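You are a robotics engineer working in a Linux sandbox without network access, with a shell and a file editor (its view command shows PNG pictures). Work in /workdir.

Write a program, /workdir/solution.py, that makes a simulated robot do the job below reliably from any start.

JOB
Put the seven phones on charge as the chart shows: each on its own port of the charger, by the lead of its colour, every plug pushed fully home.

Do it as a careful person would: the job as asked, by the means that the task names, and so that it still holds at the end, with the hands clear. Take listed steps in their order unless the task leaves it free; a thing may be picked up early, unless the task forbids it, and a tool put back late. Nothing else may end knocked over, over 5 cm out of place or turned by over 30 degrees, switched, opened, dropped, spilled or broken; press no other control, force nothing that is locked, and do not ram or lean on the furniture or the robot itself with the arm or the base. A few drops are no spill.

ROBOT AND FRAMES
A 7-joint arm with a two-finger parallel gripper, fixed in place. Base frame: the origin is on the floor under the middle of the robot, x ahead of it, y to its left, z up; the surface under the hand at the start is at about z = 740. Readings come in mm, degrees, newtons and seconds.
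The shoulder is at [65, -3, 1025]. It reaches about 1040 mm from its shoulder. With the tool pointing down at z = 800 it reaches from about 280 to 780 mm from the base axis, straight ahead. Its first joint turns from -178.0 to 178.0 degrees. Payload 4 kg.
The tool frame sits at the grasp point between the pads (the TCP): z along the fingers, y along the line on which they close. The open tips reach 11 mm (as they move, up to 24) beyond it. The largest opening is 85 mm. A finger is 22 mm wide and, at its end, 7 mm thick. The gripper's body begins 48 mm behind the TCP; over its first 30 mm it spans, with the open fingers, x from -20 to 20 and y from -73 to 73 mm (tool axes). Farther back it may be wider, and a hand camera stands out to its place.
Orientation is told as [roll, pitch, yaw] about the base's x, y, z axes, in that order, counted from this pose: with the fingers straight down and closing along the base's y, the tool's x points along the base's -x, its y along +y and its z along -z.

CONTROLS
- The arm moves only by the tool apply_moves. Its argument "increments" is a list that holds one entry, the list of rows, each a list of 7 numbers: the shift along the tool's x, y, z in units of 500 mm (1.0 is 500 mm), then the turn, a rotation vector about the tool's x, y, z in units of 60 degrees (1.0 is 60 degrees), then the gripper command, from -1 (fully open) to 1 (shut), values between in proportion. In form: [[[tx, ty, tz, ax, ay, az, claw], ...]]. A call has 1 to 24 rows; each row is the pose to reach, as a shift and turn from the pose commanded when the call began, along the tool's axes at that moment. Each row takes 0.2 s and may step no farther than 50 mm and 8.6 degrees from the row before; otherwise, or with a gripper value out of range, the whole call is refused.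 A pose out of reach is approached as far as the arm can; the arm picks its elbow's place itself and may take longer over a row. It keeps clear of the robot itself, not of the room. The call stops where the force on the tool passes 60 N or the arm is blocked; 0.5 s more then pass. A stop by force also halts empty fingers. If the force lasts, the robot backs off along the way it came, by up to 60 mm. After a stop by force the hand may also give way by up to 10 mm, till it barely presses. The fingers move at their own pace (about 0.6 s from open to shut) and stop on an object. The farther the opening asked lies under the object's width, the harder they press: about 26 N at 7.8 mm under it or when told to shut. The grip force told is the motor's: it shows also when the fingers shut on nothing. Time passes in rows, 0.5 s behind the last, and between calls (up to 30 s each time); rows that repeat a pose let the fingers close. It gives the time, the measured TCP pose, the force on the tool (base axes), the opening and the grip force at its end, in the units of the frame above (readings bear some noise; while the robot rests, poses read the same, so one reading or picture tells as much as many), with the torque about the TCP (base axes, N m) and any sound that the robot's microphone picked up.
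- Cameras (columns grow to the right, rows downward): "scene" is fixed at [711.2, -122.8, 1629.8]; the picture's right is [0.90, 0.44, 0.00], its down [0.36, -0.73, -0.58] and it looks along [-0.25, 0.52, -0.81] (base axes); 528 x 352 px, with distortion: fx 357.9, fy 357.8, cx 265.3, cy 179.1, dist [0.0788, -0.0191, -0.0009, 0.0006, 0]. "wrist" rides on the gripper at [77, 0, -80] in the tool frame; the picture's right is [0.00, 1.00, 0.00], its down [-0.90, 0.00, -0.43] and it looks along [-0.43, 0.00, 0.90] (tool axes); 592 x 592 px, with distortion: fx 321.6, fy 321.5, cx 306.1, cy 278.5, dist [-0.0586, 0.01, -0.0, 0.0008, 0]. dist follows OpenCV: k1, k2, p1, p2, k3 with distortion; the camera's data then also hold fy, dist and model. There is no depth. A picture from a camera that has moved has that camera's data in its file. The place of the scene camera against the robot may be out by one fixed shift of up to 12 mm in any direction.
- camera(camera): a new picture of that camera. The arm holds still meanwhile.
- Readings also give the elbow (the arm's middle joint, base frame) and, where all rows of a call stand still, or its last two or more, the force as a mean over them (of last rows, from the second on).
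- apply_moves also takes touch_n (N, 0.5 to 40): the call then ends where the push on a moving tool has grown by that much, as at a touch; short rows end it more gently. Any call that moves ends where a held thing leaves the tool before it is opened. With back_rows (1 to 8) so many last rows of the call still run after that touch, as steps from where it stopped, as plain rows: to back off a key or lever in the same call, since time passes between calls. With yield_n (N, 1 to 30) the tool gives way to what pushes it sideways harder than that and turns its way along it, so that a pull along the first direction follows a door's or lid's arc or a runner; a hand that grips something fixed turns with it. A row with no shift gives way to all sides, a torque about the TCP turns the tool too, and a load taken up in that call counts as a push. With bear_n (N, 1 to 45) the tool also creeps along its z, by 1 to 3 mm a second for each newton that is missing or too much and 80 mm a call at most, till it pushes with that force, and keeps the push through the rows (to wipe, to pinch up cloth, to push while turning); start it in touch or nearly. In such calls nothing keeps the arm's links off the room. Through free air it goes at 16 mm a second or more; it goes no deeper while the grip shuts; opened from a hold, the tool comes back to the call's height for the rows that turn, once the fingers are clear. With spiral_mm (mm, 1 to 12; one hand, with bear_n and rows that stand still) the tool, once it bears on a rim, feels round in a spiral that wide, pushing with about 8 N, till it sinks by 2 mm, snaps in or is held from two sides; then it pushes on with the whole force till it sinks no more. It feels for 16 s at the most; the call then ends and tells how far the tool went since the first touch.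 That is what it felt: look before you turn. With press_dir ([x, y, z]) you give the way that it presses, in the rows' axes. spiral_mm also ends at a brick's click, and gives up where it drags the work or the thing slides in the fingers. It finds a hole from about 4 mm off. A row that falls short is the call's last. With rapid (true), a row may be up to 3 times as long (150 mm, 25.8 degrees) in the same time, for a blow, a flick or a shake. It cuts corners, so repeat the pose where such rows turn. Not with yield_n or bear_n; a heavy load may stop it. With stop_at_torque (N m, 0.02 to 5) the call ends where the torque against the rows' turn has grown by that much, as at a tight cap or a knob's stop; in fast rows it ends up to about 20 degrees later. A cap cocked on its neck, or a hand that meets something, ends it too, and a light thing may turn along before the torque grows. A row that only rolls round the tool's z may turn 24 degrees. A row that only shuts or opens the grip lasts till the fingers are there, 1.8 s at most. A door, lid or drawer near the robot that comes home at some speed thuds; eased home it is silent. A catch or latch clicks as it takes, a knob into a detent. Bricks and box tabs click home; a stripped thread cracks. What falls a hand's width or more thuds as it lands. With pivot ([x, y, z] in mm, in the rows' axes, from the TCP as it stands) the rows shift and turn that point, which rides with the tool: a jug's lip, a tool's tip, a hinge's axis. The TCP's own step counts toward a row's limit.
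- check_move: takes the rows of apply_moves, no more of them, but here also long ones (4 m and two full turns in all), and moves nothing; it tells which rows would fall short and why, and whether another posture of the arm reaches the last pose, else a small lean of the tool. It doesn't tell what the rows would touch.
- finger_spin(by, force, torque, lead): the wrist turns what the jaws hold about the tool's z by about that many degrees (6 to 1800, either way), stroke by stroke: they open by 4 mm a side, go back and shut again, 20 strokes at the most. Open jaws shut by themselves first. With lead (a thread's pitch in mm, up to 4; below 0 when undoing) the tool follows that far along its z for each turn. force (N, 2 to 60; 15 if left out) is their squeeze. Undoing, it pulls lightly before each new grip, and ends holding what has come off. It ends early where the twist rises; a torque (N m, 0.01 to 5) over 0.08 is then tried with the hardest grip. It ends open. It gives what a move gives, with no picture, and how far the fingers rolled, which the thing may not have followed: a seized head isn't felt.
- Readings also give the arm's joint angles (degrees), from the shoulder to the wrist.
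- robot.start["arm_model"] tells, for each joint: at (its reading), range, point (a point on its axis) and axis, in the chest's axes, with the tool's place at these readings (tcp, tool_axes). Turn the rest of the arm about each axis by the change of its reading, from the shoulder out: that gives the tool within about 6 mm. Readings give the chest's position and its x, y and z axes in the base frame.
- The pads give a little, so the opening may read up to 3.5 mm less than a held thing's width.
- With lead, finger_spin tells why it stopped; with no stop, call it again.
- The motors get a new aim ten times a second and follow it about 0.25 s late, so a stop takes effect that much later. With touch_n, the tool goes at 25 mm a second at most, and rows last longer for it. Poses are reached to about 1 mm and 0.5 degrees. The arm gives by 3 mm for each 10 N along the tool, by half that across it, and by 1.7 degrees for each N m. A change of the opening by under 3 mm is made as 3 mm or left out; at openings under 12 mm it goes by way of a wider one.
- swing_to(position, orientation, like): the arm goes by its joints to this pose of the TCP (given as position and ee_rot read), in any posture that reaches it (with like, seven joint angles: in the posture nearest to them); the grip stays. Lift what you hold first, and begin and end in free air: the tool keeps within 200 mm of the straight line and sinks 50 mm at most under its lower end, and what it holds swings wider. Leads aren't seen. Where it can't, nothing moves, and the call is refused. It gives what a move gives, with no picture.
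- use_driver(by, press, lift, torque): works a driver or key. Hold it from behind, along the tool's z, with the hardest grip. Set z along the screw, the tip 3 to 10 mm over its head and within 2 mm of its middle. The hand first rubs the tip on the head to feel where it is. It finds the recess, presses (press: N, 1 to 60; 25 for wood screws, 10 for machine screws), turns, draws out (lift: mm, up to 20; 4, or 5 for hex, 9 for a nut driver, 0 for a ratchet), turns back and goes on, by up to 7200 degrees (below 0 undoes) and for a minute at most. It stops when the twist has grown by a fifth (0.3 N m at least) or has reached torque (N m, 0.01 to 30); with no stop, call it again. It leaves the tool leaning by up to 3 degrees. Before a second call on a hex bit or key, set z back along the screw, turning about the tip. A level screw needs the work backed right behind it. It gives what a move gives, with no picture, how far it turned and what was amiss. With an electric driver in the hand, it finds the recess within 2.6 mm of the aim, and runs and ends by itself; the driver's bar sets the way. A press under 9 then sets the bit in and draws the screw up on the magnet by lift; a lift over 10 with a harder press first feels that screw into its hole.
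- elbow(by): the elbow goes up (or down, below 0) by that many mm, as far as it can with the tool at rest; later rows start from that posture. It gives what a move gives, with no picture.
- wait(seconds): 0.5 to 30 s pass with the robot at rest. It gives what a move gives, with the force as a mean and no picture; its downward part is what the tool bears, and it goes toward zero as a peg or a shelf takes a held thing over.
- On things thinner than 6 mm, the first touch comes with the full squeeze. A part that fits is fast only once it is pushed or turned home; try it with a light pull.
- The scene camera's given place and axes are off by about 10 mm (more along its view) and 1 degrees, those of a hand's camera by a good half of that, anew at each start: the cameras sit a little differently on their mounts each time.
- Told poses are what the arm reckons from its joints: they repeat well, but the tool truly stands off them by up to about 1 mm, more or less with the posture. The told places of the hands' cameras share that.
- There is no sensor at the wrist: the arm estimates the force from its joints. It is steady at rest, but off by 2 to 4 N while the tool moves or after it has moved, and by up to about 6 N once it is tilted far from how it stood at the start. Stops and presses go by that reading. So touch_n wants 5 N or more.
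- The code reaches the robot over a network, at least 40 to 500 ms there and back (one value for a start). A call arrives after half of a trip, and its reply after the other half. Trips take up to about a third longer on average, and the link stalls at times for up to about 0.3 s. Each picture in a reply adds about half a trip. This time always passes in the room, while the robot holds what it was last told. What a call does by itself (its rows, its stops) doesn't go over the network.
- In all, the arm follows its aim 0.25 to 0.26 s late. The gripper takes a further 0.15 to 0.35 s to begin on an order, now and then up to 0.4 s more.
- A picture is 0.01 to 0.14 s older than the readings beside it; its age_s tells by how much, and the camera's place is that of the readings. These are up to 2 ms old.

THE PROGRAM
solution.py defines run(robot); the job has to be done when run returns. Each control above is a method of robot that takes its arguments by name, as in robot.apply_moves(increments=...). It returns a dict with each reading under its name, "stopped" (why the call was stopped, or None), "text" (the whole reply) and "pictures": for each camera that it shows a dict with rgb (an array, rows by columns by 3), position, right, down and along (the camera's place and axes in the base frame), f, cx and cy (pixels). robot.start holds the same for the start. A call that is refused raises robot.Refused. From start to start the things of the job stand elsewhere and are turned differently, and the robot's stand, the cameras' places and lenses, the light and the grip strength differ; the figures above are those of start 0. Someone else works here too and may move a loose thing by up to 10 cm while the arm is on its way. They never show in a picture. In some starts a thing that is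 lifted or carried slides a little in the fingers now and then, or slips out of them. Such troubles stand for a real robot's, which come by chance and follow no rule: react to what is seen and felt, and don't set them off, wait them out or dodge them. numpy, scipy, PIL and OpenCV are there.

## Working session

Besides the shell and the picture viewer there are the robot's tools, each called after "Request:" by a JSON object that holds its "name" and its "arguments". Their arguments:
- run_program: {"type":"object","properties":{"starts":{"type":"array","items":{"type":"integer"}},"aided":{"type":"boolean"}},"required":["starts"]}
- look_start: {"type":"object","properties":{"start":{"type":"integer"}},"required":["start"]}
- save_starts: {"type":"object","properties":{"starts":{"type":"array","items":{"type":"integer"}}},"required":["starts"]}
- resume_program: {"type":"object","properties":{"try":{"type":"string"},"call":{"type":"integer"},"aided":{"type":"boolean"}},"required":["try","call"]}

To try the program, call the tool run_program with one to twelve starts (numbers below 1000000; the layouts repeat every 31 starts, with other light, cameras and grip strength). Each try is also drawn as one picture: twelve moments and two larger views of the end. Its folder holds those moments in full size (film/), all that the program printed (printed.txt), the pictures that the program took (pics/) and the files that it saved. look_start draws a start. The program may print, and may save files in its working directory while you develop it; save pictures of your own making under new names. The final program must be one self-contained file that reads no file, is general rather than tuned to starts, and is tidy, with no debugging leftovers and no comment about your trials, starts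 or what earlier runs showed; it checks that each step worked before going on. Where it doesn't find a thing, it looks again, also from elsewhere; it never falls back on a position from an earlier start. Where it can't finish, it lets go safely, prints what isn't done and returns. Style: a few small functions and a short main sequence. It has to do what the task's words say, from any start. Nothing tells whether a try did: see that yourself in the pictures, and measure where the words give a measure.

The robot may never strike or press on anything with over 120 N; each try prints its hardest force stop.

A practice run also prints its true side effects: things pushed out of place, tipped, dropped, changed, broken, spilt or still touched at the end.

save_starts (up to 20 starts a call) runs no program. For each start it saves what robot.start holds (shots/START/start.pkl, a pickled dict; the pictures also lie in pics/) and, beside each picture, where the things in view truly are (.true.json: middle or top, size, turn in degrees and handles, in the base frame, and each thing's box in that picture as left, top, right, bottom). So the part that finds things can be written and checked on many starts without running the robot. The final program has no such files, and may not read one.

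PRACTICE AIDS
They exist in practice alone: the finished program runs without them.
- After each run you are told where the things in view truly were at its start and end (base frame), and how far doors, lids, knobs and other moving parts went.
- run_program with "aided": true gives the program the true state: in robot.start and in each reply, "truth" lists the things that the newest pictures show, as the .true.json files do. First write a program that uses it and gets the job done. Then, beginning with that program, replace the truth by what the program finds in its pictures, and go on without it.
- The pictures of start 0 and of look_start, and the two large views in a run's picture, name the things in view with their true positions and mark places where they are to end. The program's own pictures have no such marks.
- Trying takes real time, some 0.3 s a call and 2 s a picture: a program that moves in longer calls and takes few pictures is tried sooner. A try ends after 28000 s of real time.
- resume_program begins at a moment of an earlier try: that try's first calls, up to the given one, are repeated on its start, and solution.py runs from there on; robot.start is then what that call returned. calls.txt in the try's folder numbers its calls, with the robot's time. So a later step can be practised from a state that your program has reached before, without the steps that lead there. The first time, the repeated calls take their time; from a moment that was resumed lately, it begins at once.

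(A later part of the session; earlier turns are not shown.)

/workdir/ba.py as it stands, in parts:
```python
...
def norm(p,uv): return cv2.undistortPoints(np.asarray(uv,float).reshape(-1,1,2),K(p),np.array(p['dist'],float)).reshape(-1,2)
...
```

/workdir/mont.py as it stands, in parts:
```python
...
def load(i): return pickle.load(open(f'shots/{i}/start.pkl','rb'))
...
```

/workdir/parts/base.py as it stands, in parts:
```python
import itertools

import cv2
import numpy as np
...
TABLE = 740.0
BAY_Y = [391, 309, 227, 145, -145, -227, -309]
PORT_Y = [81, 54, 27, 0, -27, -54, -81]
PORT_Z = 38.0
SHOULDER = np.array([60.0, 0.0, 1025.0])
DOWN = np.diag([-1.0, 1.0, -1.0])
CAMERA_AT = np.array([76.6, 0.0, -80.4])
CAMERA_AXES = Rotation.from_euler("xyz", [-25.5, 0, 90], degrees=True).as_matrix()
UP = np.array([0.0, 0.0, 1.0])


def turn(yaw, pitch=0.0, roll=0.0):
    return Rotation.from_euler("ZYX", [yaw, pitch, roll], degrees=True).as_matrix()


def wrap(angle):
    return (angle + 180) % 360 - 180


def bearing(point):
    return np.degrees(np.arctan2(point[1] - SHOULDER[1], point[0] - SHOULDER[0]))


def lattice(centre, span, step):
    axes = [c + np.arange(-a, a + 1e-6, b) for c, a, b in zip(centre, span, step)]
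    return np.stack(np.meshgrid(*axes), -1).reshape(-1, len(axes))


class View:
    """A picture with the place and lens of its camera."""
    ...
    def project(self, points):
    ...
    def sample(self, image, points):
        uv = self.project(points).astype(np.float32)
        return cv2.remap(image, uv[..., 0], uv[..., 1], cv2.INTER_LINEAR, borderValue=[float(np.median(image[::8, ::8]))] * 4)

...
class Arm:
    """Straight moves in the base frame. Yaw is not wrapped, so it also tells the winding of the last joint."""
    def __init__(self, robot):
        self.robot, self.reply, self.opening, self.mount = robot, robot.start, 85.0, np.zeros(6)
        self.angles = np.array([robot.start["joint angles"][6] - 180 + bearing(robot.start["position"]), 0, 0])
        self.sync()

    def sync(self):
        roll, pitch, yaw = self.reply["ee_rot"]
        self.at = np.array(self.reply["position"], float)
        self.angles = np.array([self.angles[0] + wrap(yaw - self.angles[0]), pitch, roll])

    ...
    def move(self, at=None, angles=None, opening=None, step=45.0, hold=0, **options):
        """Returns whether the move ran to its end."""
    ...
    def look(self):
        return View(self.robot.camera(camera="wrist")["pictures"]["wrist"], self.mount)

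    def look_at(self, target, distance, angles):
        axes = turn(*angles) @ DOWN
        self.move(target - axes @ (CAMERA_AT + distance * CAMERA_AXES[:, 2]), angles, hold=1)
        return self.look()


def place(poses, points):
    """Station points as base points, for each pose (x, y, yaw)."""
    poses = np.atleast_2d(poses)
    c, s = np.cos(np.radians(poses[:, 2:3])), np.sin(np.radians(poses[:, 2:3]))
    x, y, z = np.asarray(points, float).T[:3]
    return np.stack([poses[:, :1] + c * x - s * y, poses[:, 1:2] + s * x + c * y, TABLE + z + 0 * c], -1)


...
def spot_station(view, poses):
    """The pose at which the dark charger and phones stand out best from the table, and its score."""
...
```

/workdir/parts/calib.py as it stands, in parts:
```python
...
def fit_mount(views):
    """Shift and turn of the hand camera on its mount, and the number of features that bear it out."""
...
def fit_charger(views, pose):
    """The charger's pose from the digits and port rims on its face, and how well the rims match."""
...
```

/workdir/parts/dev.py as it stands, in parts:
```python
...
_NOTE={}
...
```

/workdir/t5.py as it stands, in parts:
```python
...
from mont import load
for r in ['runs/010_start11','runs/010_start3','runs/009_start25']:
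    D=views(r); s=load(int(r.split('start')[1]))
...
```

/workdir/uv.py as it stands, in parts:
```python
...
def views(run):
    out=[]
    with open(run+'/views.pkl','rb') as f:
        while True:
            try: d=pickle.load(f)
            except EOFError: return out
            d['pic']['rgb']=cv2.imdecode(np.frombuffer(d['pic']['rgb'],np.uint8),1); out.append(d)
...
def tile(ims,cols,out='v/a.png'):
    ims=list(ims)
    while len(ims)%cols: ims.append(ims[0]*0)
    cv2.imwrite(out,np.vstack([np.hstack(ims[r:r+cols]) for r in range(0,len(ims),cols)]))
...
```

View /workdir/v/a.png

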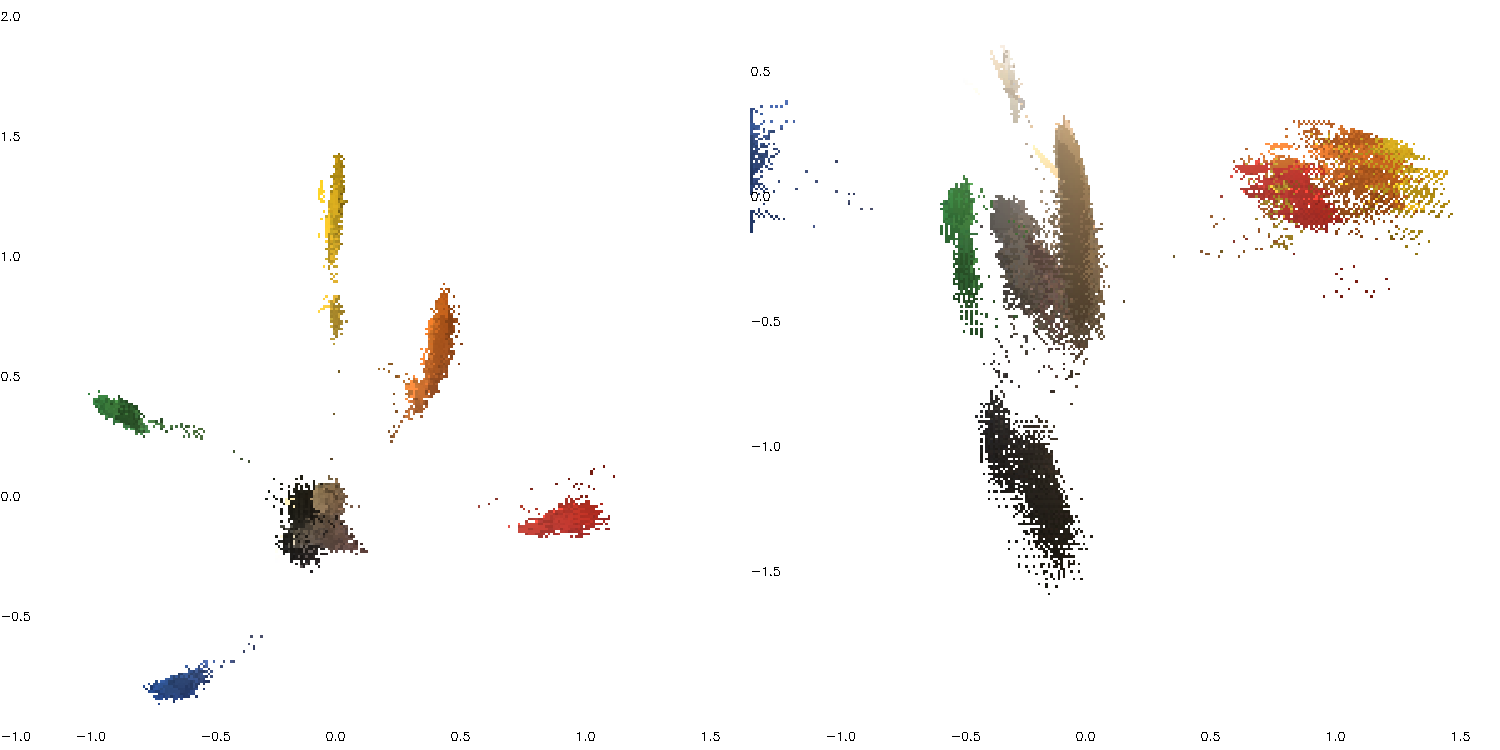

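```bash
cd /workdir; cat > parts/plugs.py <<'EOF'


def colour_share(view, table, colour):
    """For each pixel, how much it looks like a lead of this colour (0 to 1); table is the table's own colour."""
    ratio = (cv2.GaussianBlur(view.rgb.astype(np.float32), (0, 0), 0.6) + 8) / (table + 8)
    tint = ratio / ratio.mean(2, keepdims=True) - 1
    if colour == "black":
        share = np.clip((0.72 - ratio.max(2)) / 0.3, 0, 1) * np.clip(2.5 - 5 * np.linalg.norm(tint, axis=2), 0, 1)
    elif colour == "white":
        cool = tint[..., 2] - tint[..., 0]
        share = np.clip(cool / 0.2 - 0.25, 0, 1) * np.clip(4 - 5 * cool, 0, 1) * np.clip(ratio[..., 1] / 0.25 - 3, 0, 1)
    else:
        wanted = np.array(TINTS[colour])
        along = tint @ wanted / (wanted @ wanted)
        aside = np.linalg.norm(tint - along[..., None] * wanted, axis=2) / np.linalg.norm(wanted)
        share = np.clip(along / 0.6 - 0.25, 0, 1) * np.clip(2.5 - aside / (0.04 + 0.1 * np.abs(along)), 0, 1)
    return share.astype(np.float32)


def plug_match(view, share, kind, centres, axes, gap):
    """How well a plug's outline at each pose (body centres, axes) parts the colour from its surroundings."""
    length, width, _ = KINDS[kind]
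    edges = [(x * length, s * width / 2, 0, s) for x in np.linspace(-0.42, 0.42, 8) for s in (-1, 1)]
    edges += [(length / 2, y * width, 1, 0) for y in np.linspace(-0.4, 0.4, 6)]
    edges += [(-length / 2, y * width, -1, 0) for y in (-0.42, -0.36, 0.36, 0.42)]
    edges = np.array(edges)
    camera = np.einsum("nij,ni->nj", axes, view.at - centres)
    facing = ((camera[:, None, :2] - edges[:, :2]) * edges[:, 2:]).sum(2) > 0
    rim = np.concatenate([np.broadcast_to(edges[:, :2], (*facing.shape, 2)), np.where(facing, -4.5, 4.5)[..., None]], 2)
    outward = np.c_[edges[:, 2:], np.zeros(len(edges))] * gap
    stub = np.array([(length / 2 + x, 0, 0) for x in (6, 9, 12, 15)])

    def mean(points):
        return view.sample(share, centres[:, None] + points @ axes.transpose(0, 2, 1)).mean(1)

    return mean(rim - outward) - mean(rim + outward) + 0.3 * (mean(-stub) - mean(stub))


def fit_lying(view, share, kind, x, y):
    """The best (score, x, y, yaw) of a plug that lies on the table near x, y."""
    best = (x, y, 0)
    for span, step, gap in (((7.5, 7.5, 180), (2.5, 2.5, 15), 2.5), ((3, 3, 12), (1, 1, 3), 1.5), ((1, 1, 4), (0.25, 0.25, 1), 1)):
        poses = lattice(best, span, step)
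        axes = Rotation.from_euler("z", poses[:, 2:], degrees=True).as_matrix()
        scores = plug_match(view, share, kind, np.c_[poses[:, :2], np.full(len(poses), TABLE + 4.5)], axes, gap)
        best = poses[scores.argmax()]
    return scores.max(), *best


def table_grid(view, station):
    """Base points 1 mm apart on the table before the station, and which of them the hand leaves in sight."""
    points = place(station, lattice((-165, 40, 4.5), (155, 600, 0), (1, 1, 1))).reshape(1201, 311, 3)
    u, v = np.moveaxis(view.project(points), -1, 0)
    return points, (np.abs(u - 296) < 290) & (v > 6) & ((v < 315) | ((np.abs(u - 306) < 70) & (v < 480)))


def table_colour(view, station):
    points, seen = table_grid(view, station)
    return np.median(view.sample(view.rgb, points)[seen], 0)


def find_plugs(view, station, colour):
    """The plugs of one lead that lie in view, the best of each kind, as {kind: (score, x, y, yaw)}."""
    points, seen = table_grid(view, station)
    share = colour_share(view, table_colour(view, station), colour)
    mass = cv2.GaussianBlur(view.sample(share, points) * seen, (0, 0), 4)
    peaks = (mass == cv2.dilate(mass, np.ones((15, 15)))) & (mass > 0.4)
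    found = {}
    for point in points[peaks][np.argsort(-mass[peaks])[:8]]:
        fit, kind = max((fit_lying(view, share, kind, *point[:2]), kind) for kind in ("wide", PHONE_KIND[colour]))
        if fit > found.get(kind, (0.5,)):
            found[kind] = fit
    return found
EOF
python - <<'EOF'
s=open('/workdir/parts/base.py').read()
s=s.replace("SHOULDER = ",'''COLOURS = ["white", "red", "yellow", "blue", "orange", "green", "black"]
PHONE_KIND = dict(zip(COLOURS, ["small", "small", "round", "small", "small", "round", "small"]))
KINDS = {"wide": (22, 16, 10), "small": (20, 14, 8), "round": (21, 11, 14)}
TINTS = {"red": (0.64, -0.35, -0.29), "orange": (0.48, -0.02, -0.46), "yellow": (0.3, 0.3, -0.6),
         "green": (-0.41, 0.41, 0.0), "blue": (-0.58, -0.19, 0.77)}
SHOULDER = ''',1)
open('/workdir/parts/base.py','w').write(s)
EOF
cat > t8.py <<'EOF'
for f in ('base','calib','plugs'): exec(open(f'parts/{f}.py').read())
from uv import *; import json,time
np.set_printoptions(precision=2,suppress=True,linewidth=200)
E=[];S={}
for r in sorted(glob.glob('runs/009*')+glob.glob('runs/010*')):
    if r=='runs/010_start8': continue
    m,pose=pickle.load(open(r+'/mount.pkl','rb')); V=[View(d['pic'],m) for d in views(r)]
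    T={t['name']:t for f in glob.glob('shots/%s/pics/*.true.json'%r.split('start')[1]) for t in json.load(open(f))['things']}
    t0=time.time(); out=[]
    for c in COLOURS:
        F=[find_plugs(V[i],pose,c) for i in (1,5,6,10)]
        for k in ('wide',PHONE_KIND[c]):
            fs=[f[k] for f in F if k in f]; t=T.get(f'{k} {c} plug')
            if not fs: out.append(f'MISS {k} {c}'); continue
            ref=max(fs)[1:]
            if t: a=np.radians(t['yaw']+90); o=(KINDS[k][2]-8)/2; ref=(t['centre'][0]-o*np.cos(a),t['centre'][1]-o*np.sin(a),t['yaw']+90)
            for f in fs:
                e=np.array(f[1:])-ref; e[2]=wrap(e[2])
                if np.abs(e[:2]).max()>3 or abs(e[2])>8: out.append(f'{k} {c} {f[0]:.2f}/{max(fs)[0]:.2f} {e.round()}')
                elif t: E.append(e)
            S.setdefault(c,[]).append(max(fs)[0])
    print(r[9:],round(time.time()-t0,1),out)
print(np.mean(E,0),np.std(E,0)); print({c:np.percentile(s,[0,10,50]).round(2).tolist() for c,s in S.items()})
EOF
python t8.py
```

```text
start10 5.7 ['small white 0.59/0.81 [  19. -573.   23.]', 'small white 0.64/0.81 [ -9. -42.   0.]', 'round yellow 0.75/0.94 [-1.  3.  2.]', 'small blue 0.92/0.92 [ 21. -35.  -1.]', 'small blue 0.89/0.92 [ 21. -38.   0.]', 'wide black 0.54/1.06 [-261.  270.   28.]', 'small black 0.58/1.03 [-236.  536.   23.]', 'small black 0.62/1.03 [-136.  109.  -97.]']
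start2 4.4 ['MISS wide white', 'small white 0.78/0.78 [ 16. -39.   3.]', 'small red 0.87/1.00 [3. 1. 0.]', 'small red 1.00/1.00 [ 25. -34.   0.]', 'wide blue 0.84/0.84 [ 4.  1. -1.]', 'small blue 0.78/0.79 [4. 2. 2.]', 'small blue 0.79/0.79 [ 11. -41.   1.]', 'wide black 0.59/0.97 [-12.   0. 152.]', 'wide black 0.53/0.97 [-221.  -61.   31.]', 'small black 0.59/0.98 [-461.  181.    0.]', 'small black 0.54/0.98 [-295.   14.   13.]', 'small black 0.85/0.98 [  7. -42.  -4.]']
start25 4.5 ['MISS wide white', 'small white 1.00/1.00 [ 26. -35.   2.]', 'small white 0.67/1.00 [ 452. -401.   15.]', 'small red 1.02/1.02 [ 18. -41.   0.]', 'small blue 0.89/0.94 [ 26. -36.   3.]', 'small blue 0.86/0.94 [ 26. -36.   5.]', 'small orange 0.53/1.02 [-21. -16. 175.]', 'wide black 0.55/0.74 [-396.  166.   -9.]', 'wide black 0.54/0.74 [-206.  -22.   -8.]', 'small black 0.88/1.08 [ 36. -27.   1.]']
start0 5.0 ['small white 0.52/0.81 [ 434. -383.    3.]', 'small red 1.01/1.01 [ 12. -40.   1.]', 'MISS wide yellow', 'round yellow 0.54/0.88 [-11. -10. 162.]', 'small blue 0.58/0.89 [  8. -42. 151.]', 'small blue 0.89/0.89 [ 21. -38.   1.]', 'round green 0.52/0.83 [-13.  -3. 156.]', 'wide black 0.54/1.14 [-545.  244.  122.]', 'wide black 0.58/1.14 [-372.   71.  -55.]', 'small black 0.56/0.94 [-501.  230.   32.]', 'small black 0.60/0.94 [-401.  130.   36.]']
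start1 4.7 ['wide white 1.07/1.07 [2. 4. 0.]', 'small white 0.83/0.83 [1. 4. 2.]', 'small white 0.77/0.83 [ 364. -452.  -34.]', 'small red 1.01/1.01 [ 18. -39.   1.]', 'round yellow 0.64/0.79 [-0.  3.  9.]', 'small blue 0.86/0.86 [ 22. -38.  -1.]', 'small blue 0.77/0.86 [ 21. -36.   1.]', 'small orange 0.94/1.02 [-21.  40.   0.]', 'small orange 1.02/1.02 [3. 0. 0.]', 'wide black 0.64/1.05 [-261.  -88.  -94.]', 'small black 0.69/1.00 [-404.   47.   59.]', 'small black 0.55/1.00 [-403.   54.   84.]', 'small black 0.89/1.00 [ 34. -26.  -1.]']
start11 4.9 ['small red 1.05/1.05 [ 36. -25.   0.]', 'small orange 0.93/0.98 [ 4. -4. -2.]', 'small orange 0.52/0.98 [  58.  -85. -165.]', 'round green 0.83/0.85 [ 14. -45.   3.]', 'wide black 0.52/1.18 [-457.  159.   11.]', 'wide black 0.57/1.18 [-326.   34.  -89.]', 'small black 0.52/1.06 [-450.  156.   13.]', 'small black 0.91/1.06 [ 32. -30.   0.]']
start12 4.9 ['small red 1.06/1.06 [ 43. -10.  -2.]', 'small blue 0.86/0.97 [ 28. -35.   0.]', 'small blue 0.67/0.97 [ 26. -33.   7.]', 'small blue 0.97/0.97 [ 27. -35.   1.]', 'small orange 0.55/0.91 [ -76.  -14. -148.]', 'wide black 0.55/1.14 [-446.  239.   86.]', 'wide black 0.53/1.14 [-322.  112.   35.]', 'small black 0.62/0.86 [-422.  228.  -30.]', 'small black 0.53/0.86 [-334.  143.   30.]']
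start13 5.3 ['MISS wide white', 'small white 1.08/1.08 [ 29. -30.   1.]', 'small white 0.57/1.08 [ 382. -396.   16.]', 'small red 1.04/1.04 [41. -7. -2.]', 'wide blue 0.62/0.96 [-42.  13.  -2.]', 'small orange 0.82/1.12 [  0. 156.  52.]', 'wide black 0.59/1.17 [-423.  149.  111.]', 'wide black 0.60/1.17 [-355.   81.  104.]', 'small black 0.53/1.03 [-498.  227.   -7.]', 'small black 0.55/1.03 [-131.  -24. -179.]']
start3 4.8 ['MISS wide white', 'small white 1.02/1.02 [ 22. -37.   1.]', 'small orange 0.93/1.04 [-19.  51.   1.]', 'wide black 0.54/1.16 [-440.  179.    0.]', 'wide black 0.62/1.16 [-317.   60.  -90.]', 'small black 0.51/0.95 [ -69.  -11. -166.]']
start4 5.0 ['small white 0.57/0.82 [ 17. -33.  11.]', 'small white 0.64/0.82 [ 420. -365.   27.]', 'small white 0.57/0.82 [ 421. -367.   24.]', 'small red 1.03/1.03 [ 32. -28.   0.]', 'wide yellow 0.56/0.97 [  -2.  -13. -153.]', 'small blue 0.88/0.97 [37. -3. -1.]', 'small blue 0.84/0.97 [36. -3.  0.]', 'small blue 0.89/0.97 [36. -4.  0.]', 'round green 0.50/0.90 [-16. -11. 169.]', 'wide black 0.79/1.06 [-459.   83.   54.]', 'small black 0.63/0.92 [-513.  147.  -34.]', 'small black 0.53/0.92 [-445.   84.    7.]']
start5 4.5 ['small white 0.99/0.99 [ 27. -32.   1.]', 'small white 0.59/0.99 [ 376. -388.  -13.]', 'small red 1.02/1.02 [ 38. -16.  -1.]', 'small blue 0.84/0.88 [ 35. -26.  -1.]', 'small blue 0.88/0.88 [ 34. -24.   1.]', 'wide black 0.51/1.08 [-569.  188. -174.]', 'small black 0.52/1.09 [-517.  165.   78.]', 'small black 0.53/1.09 [-388.   30.   14.]', 'small black 0.97/1.09 [ 20. -39.   1.]']
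start6 4.6 ['small white 0.75/0.75 [-1.  3.  4.]', 'small red 1.04/1.04 [ 39. -16.   0.]', 'small red 0.91/1.04 [ 39. -16.   1.]', 'round yellow 0.79/0.84 [ 31. -31.   1.]', 'small orange 0.57/0.97 [ -30.   32. -156.]', 'wide black 0.54/0.87 [-410.   62.   87.]', 'small black 0.52/0.91 [-528.  178.  -14.]', 'small black 0.52/0.91 [-378.   27.   -8.]', 'small black 0.79/0.91 [ 33. -29.  -1.]']
start7 4.8 ['MISS wide white', 'small white 1.00/1.00 [ -1. -42.   0.]', 'small white 0.52/1.00 [ -46. -594.   20.]', 'small red 1.08/1.08 [-21. -38.   1.]', 'wide yellow 0.56/0.94 [-11.   4. 156.]', 'round yellow 0.57/0.78 [-14.   3. 164.]', 'MISS wide blue', 'small blue 0.83/0.90 [ -0. -46.   0.]', 'small blue 0.90/0.90 [ -0. -46.   0.]', 'small blue 0.80/0.90 [ -1. -45.   1.]', 'small blue 0.88/0.90 [ -1. -46.   0.]', 'small orange 0.53/1.00 [ -24.   -2. -180.]', 'round green 0.79/0.80 [-16.  41.  -2.]', 'small black 0.52/0.96 [-263.  478.   -6.]', 'small black 0.52/0.96 [-264.  332.   -6.]', 'small black 0.58/0.96 [-261.   93.  -93.]']
start9 5.1 ['MISS wide white', 'small white 0.98/0.98 [ 13. -41.   1.]', 'small white 0.52/0.98 [ 361. -413.   12.]', 'small red 1.05/1.05 [ 34. -27.   1.]', 'small blue 0.85/0.90 [ 40. -18.   0.]', 'small blue 0.89/0.90 [ 39. -19.   0.]', 'round green 0.81/0.82 [-19.  39.  -1.]', 'wide black 0.52/0.56 [-83.  82.  -1.]', 'small black 0.62/1.05 [-564.  225.  -63.]', 'small black 0.53/1.05 [-402.   65.  -32.]']
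[0.25 0.72 0.31] [1.07 0.85 1.09]
{'white': [0.71, 0.78, 1.0], 'red': [0.91, 1.0, 1.04], 'yellow': [0.78, 0.84, 0.93], 'blue': [0.78, 0.82, 0.92], 'orange': [0.91, 0.97, 1.02], 'green': [0.67, 0.76, 0.85], 'black': [0.56, 0.82, 1.03]}
```

```bash
cd /workdir; cat > t9.py <<'EOF'
for f in ('base','calib','plugs'): exec(open(f'parts/{f}.py').read())
from uv import *; import json,time
rows=[]
for r,i in (('runs/009_start2',1),('runs/009_start2',3),('runs/010_start7',1),('runs/010_start7',6)):
    m,pose=pickle.load(open(r+'/mount.pkl','rb')); v=[View(d['pic'],m) for d in views(r)][i]; ims=[]
    for c in COLOURS:
        sh=colour_share(v,table_colour(v,pose),c)
        for k,f in find_plugs(v,pose,c).items():
            if f[0]<0.68: continue
            S=4; P=np.array([(x,y,9) for x in np.arange(30,-30,-1/S) for y in np.arange(20,-20,-1/S)]); X=place(np.array(f[1:]),P).reshape(60*S,40*S,3)
            a=v.sample(v.rgb,X)[:,:,::-1]; b=np.repeat((v.sample(sh,X)*255).astype(np.uint8)[...,None],3,2); L,W,_=KINDS[k]
            cv2.rectangle(b,(int((20-W/2)*S),int((30-L/2)*S)),(int((20+W/2)*S),int((30+L/2)*S)),(0,0,255))
            ims.append(cv2.putText(np.vstack([a,b]),f'{k} {f[0]:.2f}',(2,12),0,.45,(255,0,0)))
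    rows+=ims[:6]
tile(rows[:20],10)
EOF
python t9.py
```

```text
(no output)
```

View /workdir/v/a.png

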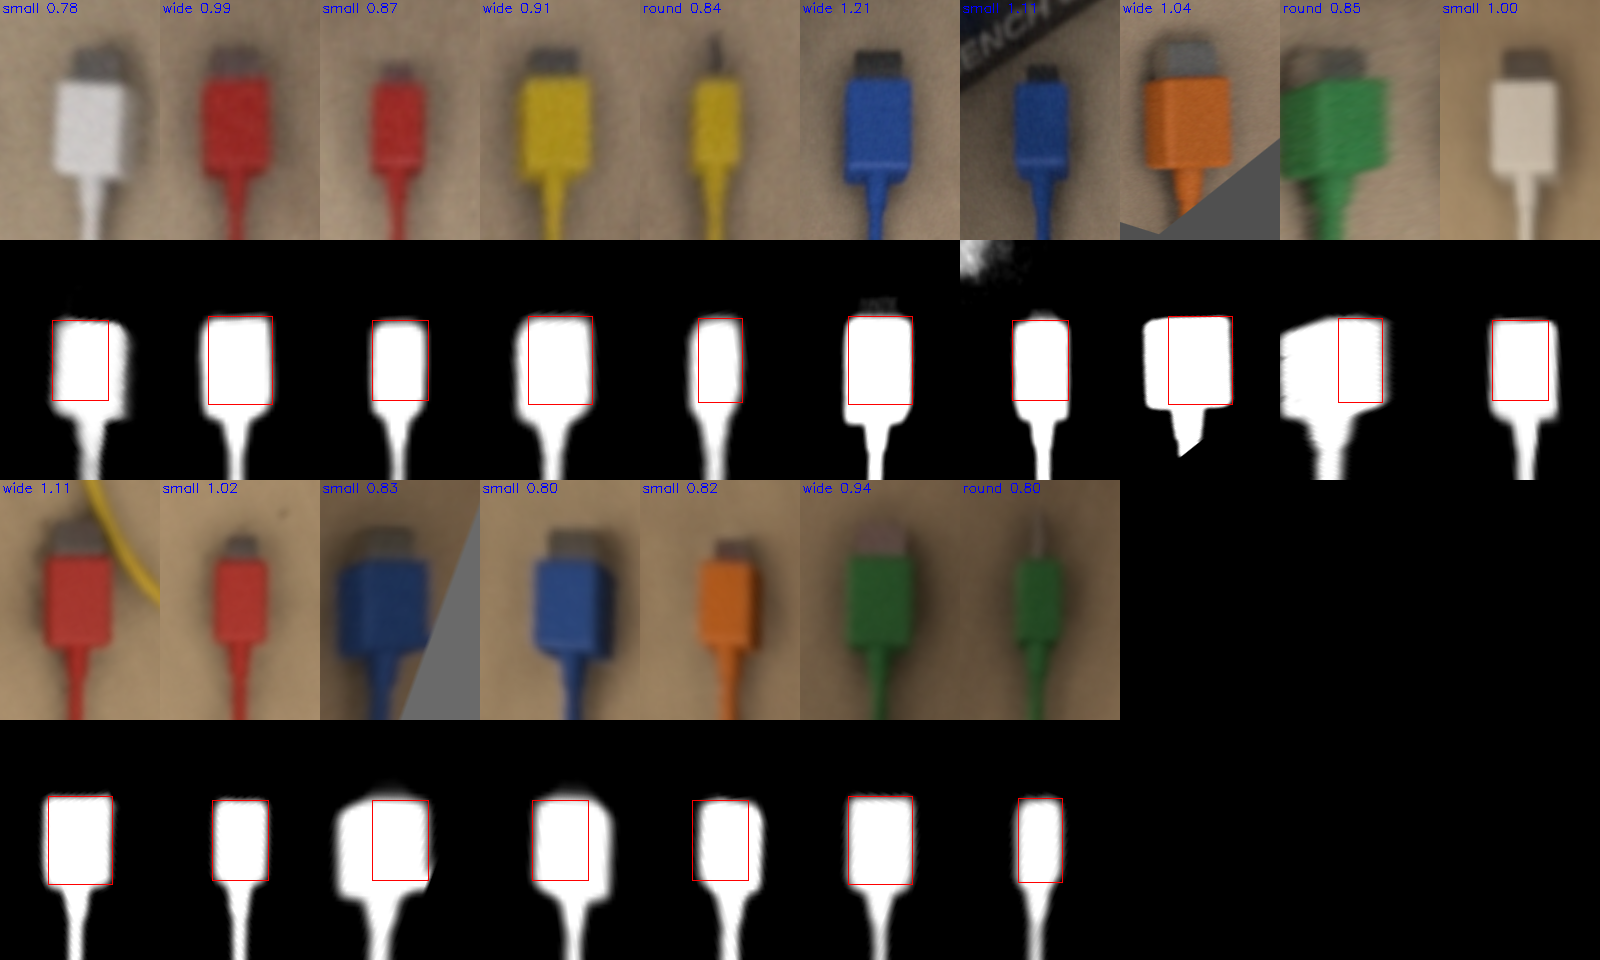

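```bash
cd /workdir; python - <<'EOF'
s=open('parts/plugs.py').read()
s=s[:s.index("def find_plugs")]+'''def find_plugs(view, station, colour, reach=140):
    """The plugs of one lead that lie within reach mm to either side of the camera, clearest first."""
    points, seen = table_grid(view, station)
    share = colour_share(view, table_colour(view, station), colour)
    mass = cv2.GaussianBlur(view.sample(share, points) * seen, (0, 0), 4)
    near = np.abs((points - view.at) @ turn(station[2])[:, 1]) < reach
    peaks = (mass == cv2.dilate(mass, np.ones((15, 15)))) & (mass > 0.4) & near
    found = []
    for point in points[peaks][np.argsort(-mass[peaks])[:8]]:
        fits = {kind: fit_lying(view, share, kind, *point[:2]) for kind in ("wide", PHONE_KIND[colour])}
        kind = max(fits, key=fits.get)
        score, x, y, yaw = fits[kind]
        if score > 0.5:
            wideness = fits["wide"][0] - fits[PHONE_KIND[colour]][0]
            found.append(Plug(colour, kind, np.array([x, y, TABLE + 4.5]), yaw, score, wideness))
    return distinct(found)


def distinct(plugs):
    plugs = sorted(plugs, key=lambda plug: -plug.score)
    return [a for k, a in enumerate(plugs) if all(np.linalg.norm(a.at - b.at) > 14 for b in plugs[:k])]
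'''
open('parts/plugs.py','w').write(s)
s=open('parts/base.py').read()
s=s.replace("import itertools\n","import itertools\nfrom collections import namedtuple\n")
s=s.replace("UP = np.array([0.0, 0.0, 1.0])\n",'''UP = np.array([0.0, 0.0, 1.0])
FINGER_TIP = 24.0

Plug = namedtuple("Plug", "colour kind at yaw score wideness")
Grip = namedtuple("Grip", "at angles side")
''')
s=s.replace('''        self.angles = np.array([robot.start["joint angles"][6]''','''        self.bias = np.zeros(3)
        self.angles = np.array([robot.start["joint angles"][6]''')
s=s.replace('''        self.at = np.array(self.reply["position"], float)
''','''        self.at = self.measured()
''')
s=s.replace('''    def sync(self):''','''    def measured(self):
        return self.reply["position"] + self.bias

    def side(self):
        return 1 if self.angles[0] > bearing(self.at) - 180 else -1

    def sync(self):''')
s=s.replace('''        return View(self.robot.camera(camera="wrist")["pictures"]["wrist"], self.mount)
''','''        """Takes a picture; from then on the arm counts its position as the picture does."""
        view = View(self.robot.camera(camera="wrist")["pictures"]["wrist"], self.mount)
        change = view.hand - self.measured()
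        self.at, self.bias = self.at + change, self.bias + change
        return view
''')
s=s.replace('''        self.move(target - axes @ (CAMERA_AT + distance * CAMERA_AXES[:, 2]), angles, hold=1)
        return self.look()
''','''        self.move(target - axes @ (CAMERA_AT + distance * CAMERA_AXES[:, 2]), angles, hold=1)
        return self.look()
''')
open('parts/base.py','w').write(s)
EOF
cat > parts/job.py <<'EOF'


def spot(station, x, y, z):
    return place(station, [(x, y, z)])[0, 0]


def local(station, points):
    return (points - [*station[:2], TABLE]) @ turn(station[2])


def wound(yaw, at, side):
    """The yaw as the arm counts it with its last joint wound to this side."""
    return bearing(at) + wrap(yaw - bearing(at)) - (360 if side < 0 else 0)


def reachable(at, angles, side, reach=724):
    wrist = at + 309.5 * turn(*angles)[:, 2]
    span = np.linalg.norm(wrist - SHOULDER)
    swivel = np.degrees(np.arccos(np.clip((314 ** 2 + span ** 2 - 421 ** 2) / (628 * span), -1, 1)))
    return span < reach and side * wrap(angles[0] - bearing(wrist)) < min(0.9 * swivel, 40) - 8


def look_down(arm, target, distance):
    """A picture of a place on the table, from as steeply above as the arm reaches."""
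    side = arm.side()
    for pitch in range(10, -45, -5):
        angles = (wound(bearing(target) - 12 * side, target, side), pitch, 0)
        at = target - turn(*angles) @ DOWN @ (CAMERA_AT + distance * CAMERA_AXES[:, 2])
        if np.linalg.norm(at + 309.5 * turn(*angles)[:, 2] - SHOULDER) < 700:
            break
    return arm.look_at(target, distance, angles)


def find_station(arm):
    """The station's pose (x, y, yaw); also calibrates the hand camera."""
    anywhere = lattice((450, 200, 20), (450, 700, 90), (20, 20, 5))
    guess, _ = spot_station(View(arm.robot.start["pictures"]["scene"]), anywhere)
    for heading in (np.clip(bearing(guess), -45, 100), 45, 0, 90, -45):
        side = arm.side()
        at = np.array([*(SHOULDER + turn(heading) @ [360, 0, 0])[:2], TABLE + 320])
        arm.move(at, (wound(heading - 12 * side, at, side), 0, 0))
        views = [arm.look()]
        station, score = spot_station(views[0], anywhere)
        log("coarse", guess, station, score)
        if score < 0.65:
            continue
        for target, distance, yaw, pitch, roll in (((-20, 60, 40), 220, -60, -10, 10), ((0, 0, 45), 170, -30, -25, 0),
                                                   ((0, 0, 45), 200, -5, -10, 15), ((0, -20, 45), 190, -15, -15, -10)):
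            target = spot(station, *np.multiply(target, (1, side, 1)))
            views.append(arm.look_at(target, distance, (wound(station[2] + yaw * side, target, side), pitch, roll * side)))
        views += [look_down(arm, spot(station, -110, y, 0), 320) for y in (420, 170, -80, -330)]
        arm.mount, support = fit_mount(views)
        station, score = fit_charger(views[1:5], station)
        log("station", station, score, arm.mount, support)
        if score > 0.2 and support > 30:
            return station, views[5:]
    return None, []


def socket(station, colour, kind):
    """Where the plug's body has its middle when the plug is home."""
    y = (PORT_Y if kind == "wide" else BAY_Y)[COLOURS.index(colour)]
    return spot(station, -KINDS[kind][0] / 2, y, PORT_Z)


def grip_pose(plug, side, skew=0, pitch=0, roll=0):
    angles = np.array([wound(plug.yaw + skew, plug.at, side), pitch, roll], float)
    height = max(4.0, 1 + 11 * abs(np.sin(np.radians(pitch))) + 18 * abs(np.sin(np.radians(roll))))
    tips = plug.at + turn(plug.yaw) @ [-3, 0, height - 4.5]
    return Grip(tips + FINGER_TIP * turn(*angles)[:, 2], angles, side)


def carried(plug, grip, at, yaw):
    """The hand's pose that brings the gripped plug to a new place and yaw."""
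    angles = np.array([wound(grip.angles[0] + yaw - plug.yaw, at, grip.side), *grip.angles[1:]])
    return at + turn(yaw - plug.yaw) @ (grip.at - plug.at), angles


def hand_clear(station, grip, opening):
    """Whether the hand keeps off the charger and the racks."""
    parts = [(11, 7, -24), (8, 13, -17), (14, 20, 14), (14, 31, 28), (20, 13, 20), (20, 60, 48)]
    points = np.array([(a * x, b * (y + opening / 2), z) for x, y, z in parts for a in (-1, 1) for b in (-1, 1)])
    x, y, z = local(station, grip.at + points @ turn(*grip.angles).T).T
    return not np.any(((x > -3) & (np.abs(y) < 102) & (z < 71)) | ((x > -8) & (z < 50)))


def plan_grip(arm, station, plug):
    """A grip with which the plug can go straight to its socket, or None."""
    home = socket(station, plug.colour, plug.kind)
    for pitch in [0] if plug.kind == "wide" else [0, -10, -15, -20, -25, -30]:
        for side in (arm.side(), -arm.side()):
            grip = grip_pose(plug, side, pitch=pitch)
            at, angles = carried(plug, grip, home, station[2])
            if (reachable(grip.at + 40 * UP, grip.angles, side) and reachable(at + turn(station[2]) @ [12, 0, 10], angles, side)
                    and hand_clear(station, grip, KINDS[plug.kind][1] + 8)):
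                return grip


def settle(arm, at, angles=None, **options):
    """Moves, then takes up what the hand stayed short."""
    if not arm.move(at, angles, **options):
        return False
    for _ in range(2):
        miss = at - arm.measured()
        if np.abs(miss).max() < 0.5:
            break
        arm.move(arm.at + 0.7 * miss)
    return True


def hover(arm, plug, grip):
    at = grip.at + 70 * UP
    while not reachable(at, grip.angles, grip.side) and np.linalg.norm(at - grip.at) < 150:
        at = at - 10 * turn(bearing(at))[:, 0]
    if abs(grip.angles[0] - arm.angles[0]) > 100:
        middle = (at + arm.at) / 2
        middle = middle + turn(bearing(middle))[:, 0] * min(0, 520 - np.linalg.norm((middle - SHOULDER)[:2]))
        middle[2] = TABLE + 190
        arm.move(middle, (arm.angles[0], 0, 0))
        arm.move(middle, (grip.angles[0], 0, 0))
    arm.move(at, grip.angles, opening=50, hold=1)
    return arm.look()


def pick(arm, plug, grip):
    width = KINDS[plug.kind][1]
    arm.move(grip.at + 20 * UP, grip.angles, opening=width + 8, step=20)
    reached = settle(arm, grip.at, step=5, touch_n=8)
    log(" down", reached, arm.measured() - grip.at, arm.reply["wrist_force"])
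    arm.move(opening=0, hold=3)
    held = Grip(arm.measured(), grip.angles, grip.side)
    log(" shut", arm.measured() - grip.at, arm.reply["gripper_width"], arm.reply["grip_force"])
    arm.move(arm.at + 55 * UP, step=15)
    return held if abs(arm.reply["gripper_width"] - width) < 1.2 else None


def insert(arm, station, plug, grip):
    tip = KINDS[plug.kind][2]
    home, angles = carried(plug, grip, socket(station, plug.colour, plug.kind), station[2])
    axes = turn(station[2])

    def at(x, y=0, z=0):
        return home + axes @ [x, y, z]

    def note(tag):
        log(" ", tag, (arm.measured() - home) @ axes, arm.reply["wrist_force"] @ axes, arm.reply["gripper_width"], "snap" * ("snap" in arm.reply["text"]), arm.reply["stopped"] or "")

    arm.move(at(-tip - 12, 0, 22), angles, step=20)
    arm.move(at(-tip - 12, 0, 2), step=5, touch_n=8)
    note("before")
    _NOTE.update(grip=tuple(grip), plug=tuple(plug))
    before = arm.measured() - arm.bias
    arm.look()
    arm.move(at(-tip - 2.5, 0, 2), step=3, touch_n=8)
    settle(arm, at(-tip - 2, 0, 0.5))
    note("lined")
    arm.move(arm.at + axes @ [8, 0, 0], step=2, touch_n=12)
    note("tried")
    arm.move(arm.at + axes @ [tip + 14, 0, 0], step=2, touch_n=25)
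    note("pushed")
    arm.move(arm.at + axes @ [(arm.measured() - arm.at) @ axes[:, 0] + 1, 0, 0], step=5)
    note("eased")
    arm.move(opening=KINDS[plug.kind][1] + 5, hold=2)
    arm.move(arm.at + 40 * UP, step=10)
    arm.move(opening=50)
    arm.look()


def run(robot):
    arm = Arm(robot)
    station, views = find_station(arm)
    _NOTE.update(station=station, mount=arm.mount)
    for colour in [COLOURS[k] for k in (3, 4, 2, 5, 1, 6, 0)]:
        plugs = sorted(distinct(sum((find_plugs(view, station, colour) for view in views), []))[:2], key=lambda p: p.wideness)
        for plug, kind in zip(plugs, (PHONE_KIND[colour], "wide")):
            plug = plug._replace(kind=kind)
            for _ in range(2):
                grip = plan_grip(arm, station, plug)
                if grip is None:
                    break
                _NOTE.update(plug=tuple(plug))
                view = hover(arm, plug, grip)
                seen = find_plugs(view, station, colour, 200)
                log(colour, kind, [(p.kind, local(station, p.at)[:2], round(wrap(p.yaw - station[2])), round(p.score, 2), round(p.wideness, 2)) for p in seen], grip.angles)
                if not seen:
                    grip = None
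                    break
                new = min(seen, key=lambda p: np.linalg.norm(p.at - plug.at) + 30 * (p.kind != kind))
                moved = np.linalg.norm(new.at - plug.at) > 12 or abs(wrap(new.yaw - plug.yaw)) > 15
                plug = new
                if not moved:
                    break
            grip = grip and plan_grip(arm, station, plug)
            if grip is None:
                log("skip", colour, kind)
                continue
            held = pick(arm, plug, grip)
            if held is None:
                arm.move(arm.at - 55 * UP, step=15)
                arm.move(opening=24, hold=2)
                arm.move(arm.at + 70 * UP, step=15)
                continue
            insert(arm, station, plug, held)
    for y in (300, 0, -250):
        look_down(arm, spot(station, -60, y, 0), 300)
EOF
cat >> parts/dev.py <<'EOF'
def log(*a): print(*a); open('moves.txt','a').write('# '+' '.join(map(str,a))+'\n')
EOF
sed -i 's/^def log(\*a): print(\*a); open/def log(*a): open("log.txt","a").write(" ".join(map(str,a))+"\\n"); open/' parts/dev.py
cat > build.sh <<'EOF'
cat parts/base.py parts/calib.py parts/plugs.py parts/job.py parts/dev.py > solution.py && python -c "import solution"
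EOF
sh build.sh
```

```text
(no output)
```

Request:
{"name": "run_program", "arguments": {"starts": [0,5,10]}}

```text
start 0: the program crashed; ended at 69 s after 42 calls; force stops 0; side effects: none; picture: runs/011_start0/film.png
truly, at the start (base frame, mm): white phone lead middle [73.0, 573.0, 742.0]; wide white plug middle [179.0, 594.0, 744.0], turned -67.0 degrees; small white plug middle [161.0, 634.0, 744.0], turned -67.0 degrees; red phone lead middle [186.0, 542.0, 742.0]; wide red plug middle [293.0, 548.0, 744.0], turned -75.0 degrees; small red plug middle [281.0, 590.0, 744.0], turned -75.0 degrees; yellow phone lead middle [324.0, 431.0, 742.0]; wide yellow plug middle [396.0, 514.0, 744.0], turned -32.0 degrees; round yellow plug middle [358.0, 534.0, 744.0], turned -30.0 degrees; blue phone lead middle [369.0, 388.0, 744.0]; wide blue plug middle [473.0, 416.0, 744.0], turned -64.0 degrees; small blue plug middle [452.0, 456.0, 744.0], turned -65.0 degrees; orange phone lead middle [450.0, 320.0, 742.0]; wide orange plug middle [539.0, 381.0, 744.0], turned -67.0 degrees; small orange plug middle [556.0, 340.0, 744.0], turned -67.0 degrees; green phone lead middle [509.0, 182.0, 743.0]
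truly, at the end (base frame, mm): white phone lead middle [73.0, 573.0, 742.0]; wide white plug middle [179.0, 594.0, 744.0], turned -67.0 degrees; small white plug middle [161.0, 634.0, 744.0], turned -67.0 degrees; red phone lead middle [186.0, 542.0, 742.0]; wide red plug middle [293.0, 548.0, 744.0], turned -75.0 degrees; small red plug middle [281.0, 590.0, 744.0], turned -75.0 degrees; yellow phone lead middle [324.0, 431.0, 742.0]; wide yellow plug middle [396.0, 514.0, 744.0], turned -32.0 degrees; round yellow plug middle [358.0, 534.0, 744.0], turned -30.0 degrees; blue phone lead middle [369.0, 388.0, 744.0]; wide blue plug middle [473.0, 416.0, 744.0], turned -64.0 degrees; small blue plug middle [452.0, 456.0, 744.0], turned -65.0 degrees; orange phone lead middle [450.0, 320.0, 742.0]; wide orange plug middle [539.0, 381.0, 744.0], turned -67.0 degrees; small orange plug middle [556.0, 340.0, 744.0], turned -67.0 degrees; green phone lead middle [509.0, 182.0, 743.0]
Traceback (most recent call last):
  File "solution.py", line 589, in run
    _run(_Spy(robot))
    ~~~~^^^^^^^^^^^^^
  File "solution.py", line 559, in run
    look_down(arm, spot(station, -60, y, 0), 300)
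                   ~~~~^^^^^^^^^^^^^^^^^^^^
  File "solution.py", line 358, in spot
    return place(station, [(x, y, z)])[0, 0]
           ~~~~~~~~~~~~~~~~~~~~~~~~~~~^^^^^^
IndexError: index 0 is out of bounds for axis 1 with size 0

start 5: the program ran to its end; ended at 405 s after 288 calls; force stops 0; side effects: none; picture: runs/011_start5/film.png
truly, at the start (base frame, mm): white phone lead middle [86.0, 672.0, 742.0]; wide white plug middle [181.0, 721.0, 744.0], turned -51.0 degrees; small white plug middle [153.0, 755.0, 744.0], turned -51.0 degrees; red phone lead middle [157.0, 490.0, 742.0]; wide red plug middle [220.0, 577.0, 744.0], turned -24.0 degrees; small red plug middle [180.0, 595.0, 744.0], turned -24.0 degrees; yellow phone lead middle [254.0, 435.0, 742.0]; wide yellow plug middle [324.0, 516.0, 744.0], turned -29.0 degrees; round yellow plug middle [287.0, 540.0, 744.0], turned -29.0 degrees; blue phone lead middle [323.0, 376.0, 742.0]; wide blue plug middle [404.0, 446.0, 744.0], turned -37.0 degrees; small blue plug middle [369.0, 473.0, 744.0], turned -37.0 degrees; orange phone lead middle [383.0, 289.0, 743.0]; wide orange plug middle [429.0, 386.0, 744.0], turned -38.0 degrees; small orange plug middle [464.0, 359.0, 745.0], turned -38.0 degrees; green phone lead middle [444.0, 298.0, 743.0]
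truly, at the end (base frame, mm): white phone lead middle [103.0, 688.0, 751.0]; wide white plug middle [183.0, 722.0, 744.0], turned -43.0 degrees; small white plug middle [178.0, 789.0, 777.0], turned -45.0 degrees; red phone lead middle [142.0, 644.0, 752.0]; wide red plug middle [243.0, 597.0, 744.0], turned -92.0 degrees; small red plug middle [237.0, 731.0, 777.0], turned -45.0 degrees; yellow phone lead middle [298.0, 538.0, 760.0]; wide yellow plug middle [436.0, 531.0, 777.0], turned -45.0 degrees; round yellow plug middle [297.0, 676.0, 777.0], turned -45.0 degrees; blue phone lead middle [325.0, 514.0, 754.0]; wide blue plug middle [455.0, 512.0, 777.0], turned -45.0 degrees; small blue plug middle [360.0, 588.0, 746.0], turned -12.0 degrees; orange phone lead middle [446.0, 378.0, 755.0]; wide orange plug middle [475.0, 493.0, 777.0], turned -45.0 degrees; small orange plug middle [558.0, 410.0, 776.0], turned -45.0 degrees; green phone lead middle [502.0, 292.0, 751.0]

start 10: the program ran to its end; ended at 482 s after 362 calls; force stops 0; side effects: none; picture: runs/011_start10/film.png
truly, at the start (base frame, mm): white phone lead middle [450.0, 522.0, 742.0]; wide white plug middle [549.0, 480.0, 744.0], turned -101.0 degrees; small white plug middle [557.0, 523.0, 744.0], turned -101.0 degrees; red phone lead middle [412.0, 423.0, 742.0]; wide red plug middle [513.0, 385.0, 744.0], turned -99.0 degrees; small red plug middle [519.0, 429.0, 744.0], turned -99.0 degrees; yellow phone lead middle [421.0, 324.0, 742.0]; wide yellow plug middle [521.0, 285.0, 744.0], turned -99.0 degrees; round yellow plug middle [531.0, 327.0, 744.0], turned -99.0 degrees; blue phone lead middle [461.0, 137.0, 743.0]; wide blue plug middle [564.0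, 168.0, 745.0], turned -62.0 degrees; small blue plug middle [542.0, 206.0, 744.0], turned -61.0 degrees; orange phone lead middle [486.0, 80.0, 743.0]; wide orange plug middle [592.0, 89.0, 744.0], turned -94.0 degrees; small orange plug middle [587.0, 46.0, 744.0], turned -95.0 degrees; green phone lead middle [481.0, -105.0, 744.0]
truly, at the end (base frame, mm): white phone lead middle [522.0, 318.0, 751.0]; wide white plug middle [634.0, 221.0, 777.0], turned -90.0 degrees; small white plug middle [558.0, 481.0, 744.0], turned -19.0 degrees; red phone lead middle [549.0, 322.0, 761.0]; wide red plug middle [634.0, 194.0, 777.0], turned -90.0 degrees; small red plug middle [634.0, 450.0, 777.0], turned -90.0 degrees; yellow phone lead middle [539.0, 267.0, 758.0]; wide yellow plug middle [634.0, 167.0, 777.0], turned -90.0 degrees; round yellow plug middle [638.0, 367.0, 777.0], turned -90.0 degrees; blue phone lead middle [529.0, 166.0, 751.0]; wide blue plug middle [634.0, 140.0, 777.0], turned -90.0 degrees; small blue plug middle [612.0, 267.0, 744.0], turned -47.0 degrees; orange phone lead middle [532.0, 60.0, 757.0]; wide orange plug middle [634.0, 113.0, 777.0], turned -90.0 degrees; small orange plug middle [634.0, -5.0, 777.0], turned -90.0 degrees; green phone lead middle [548.0, 22.0, 760.0]
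```

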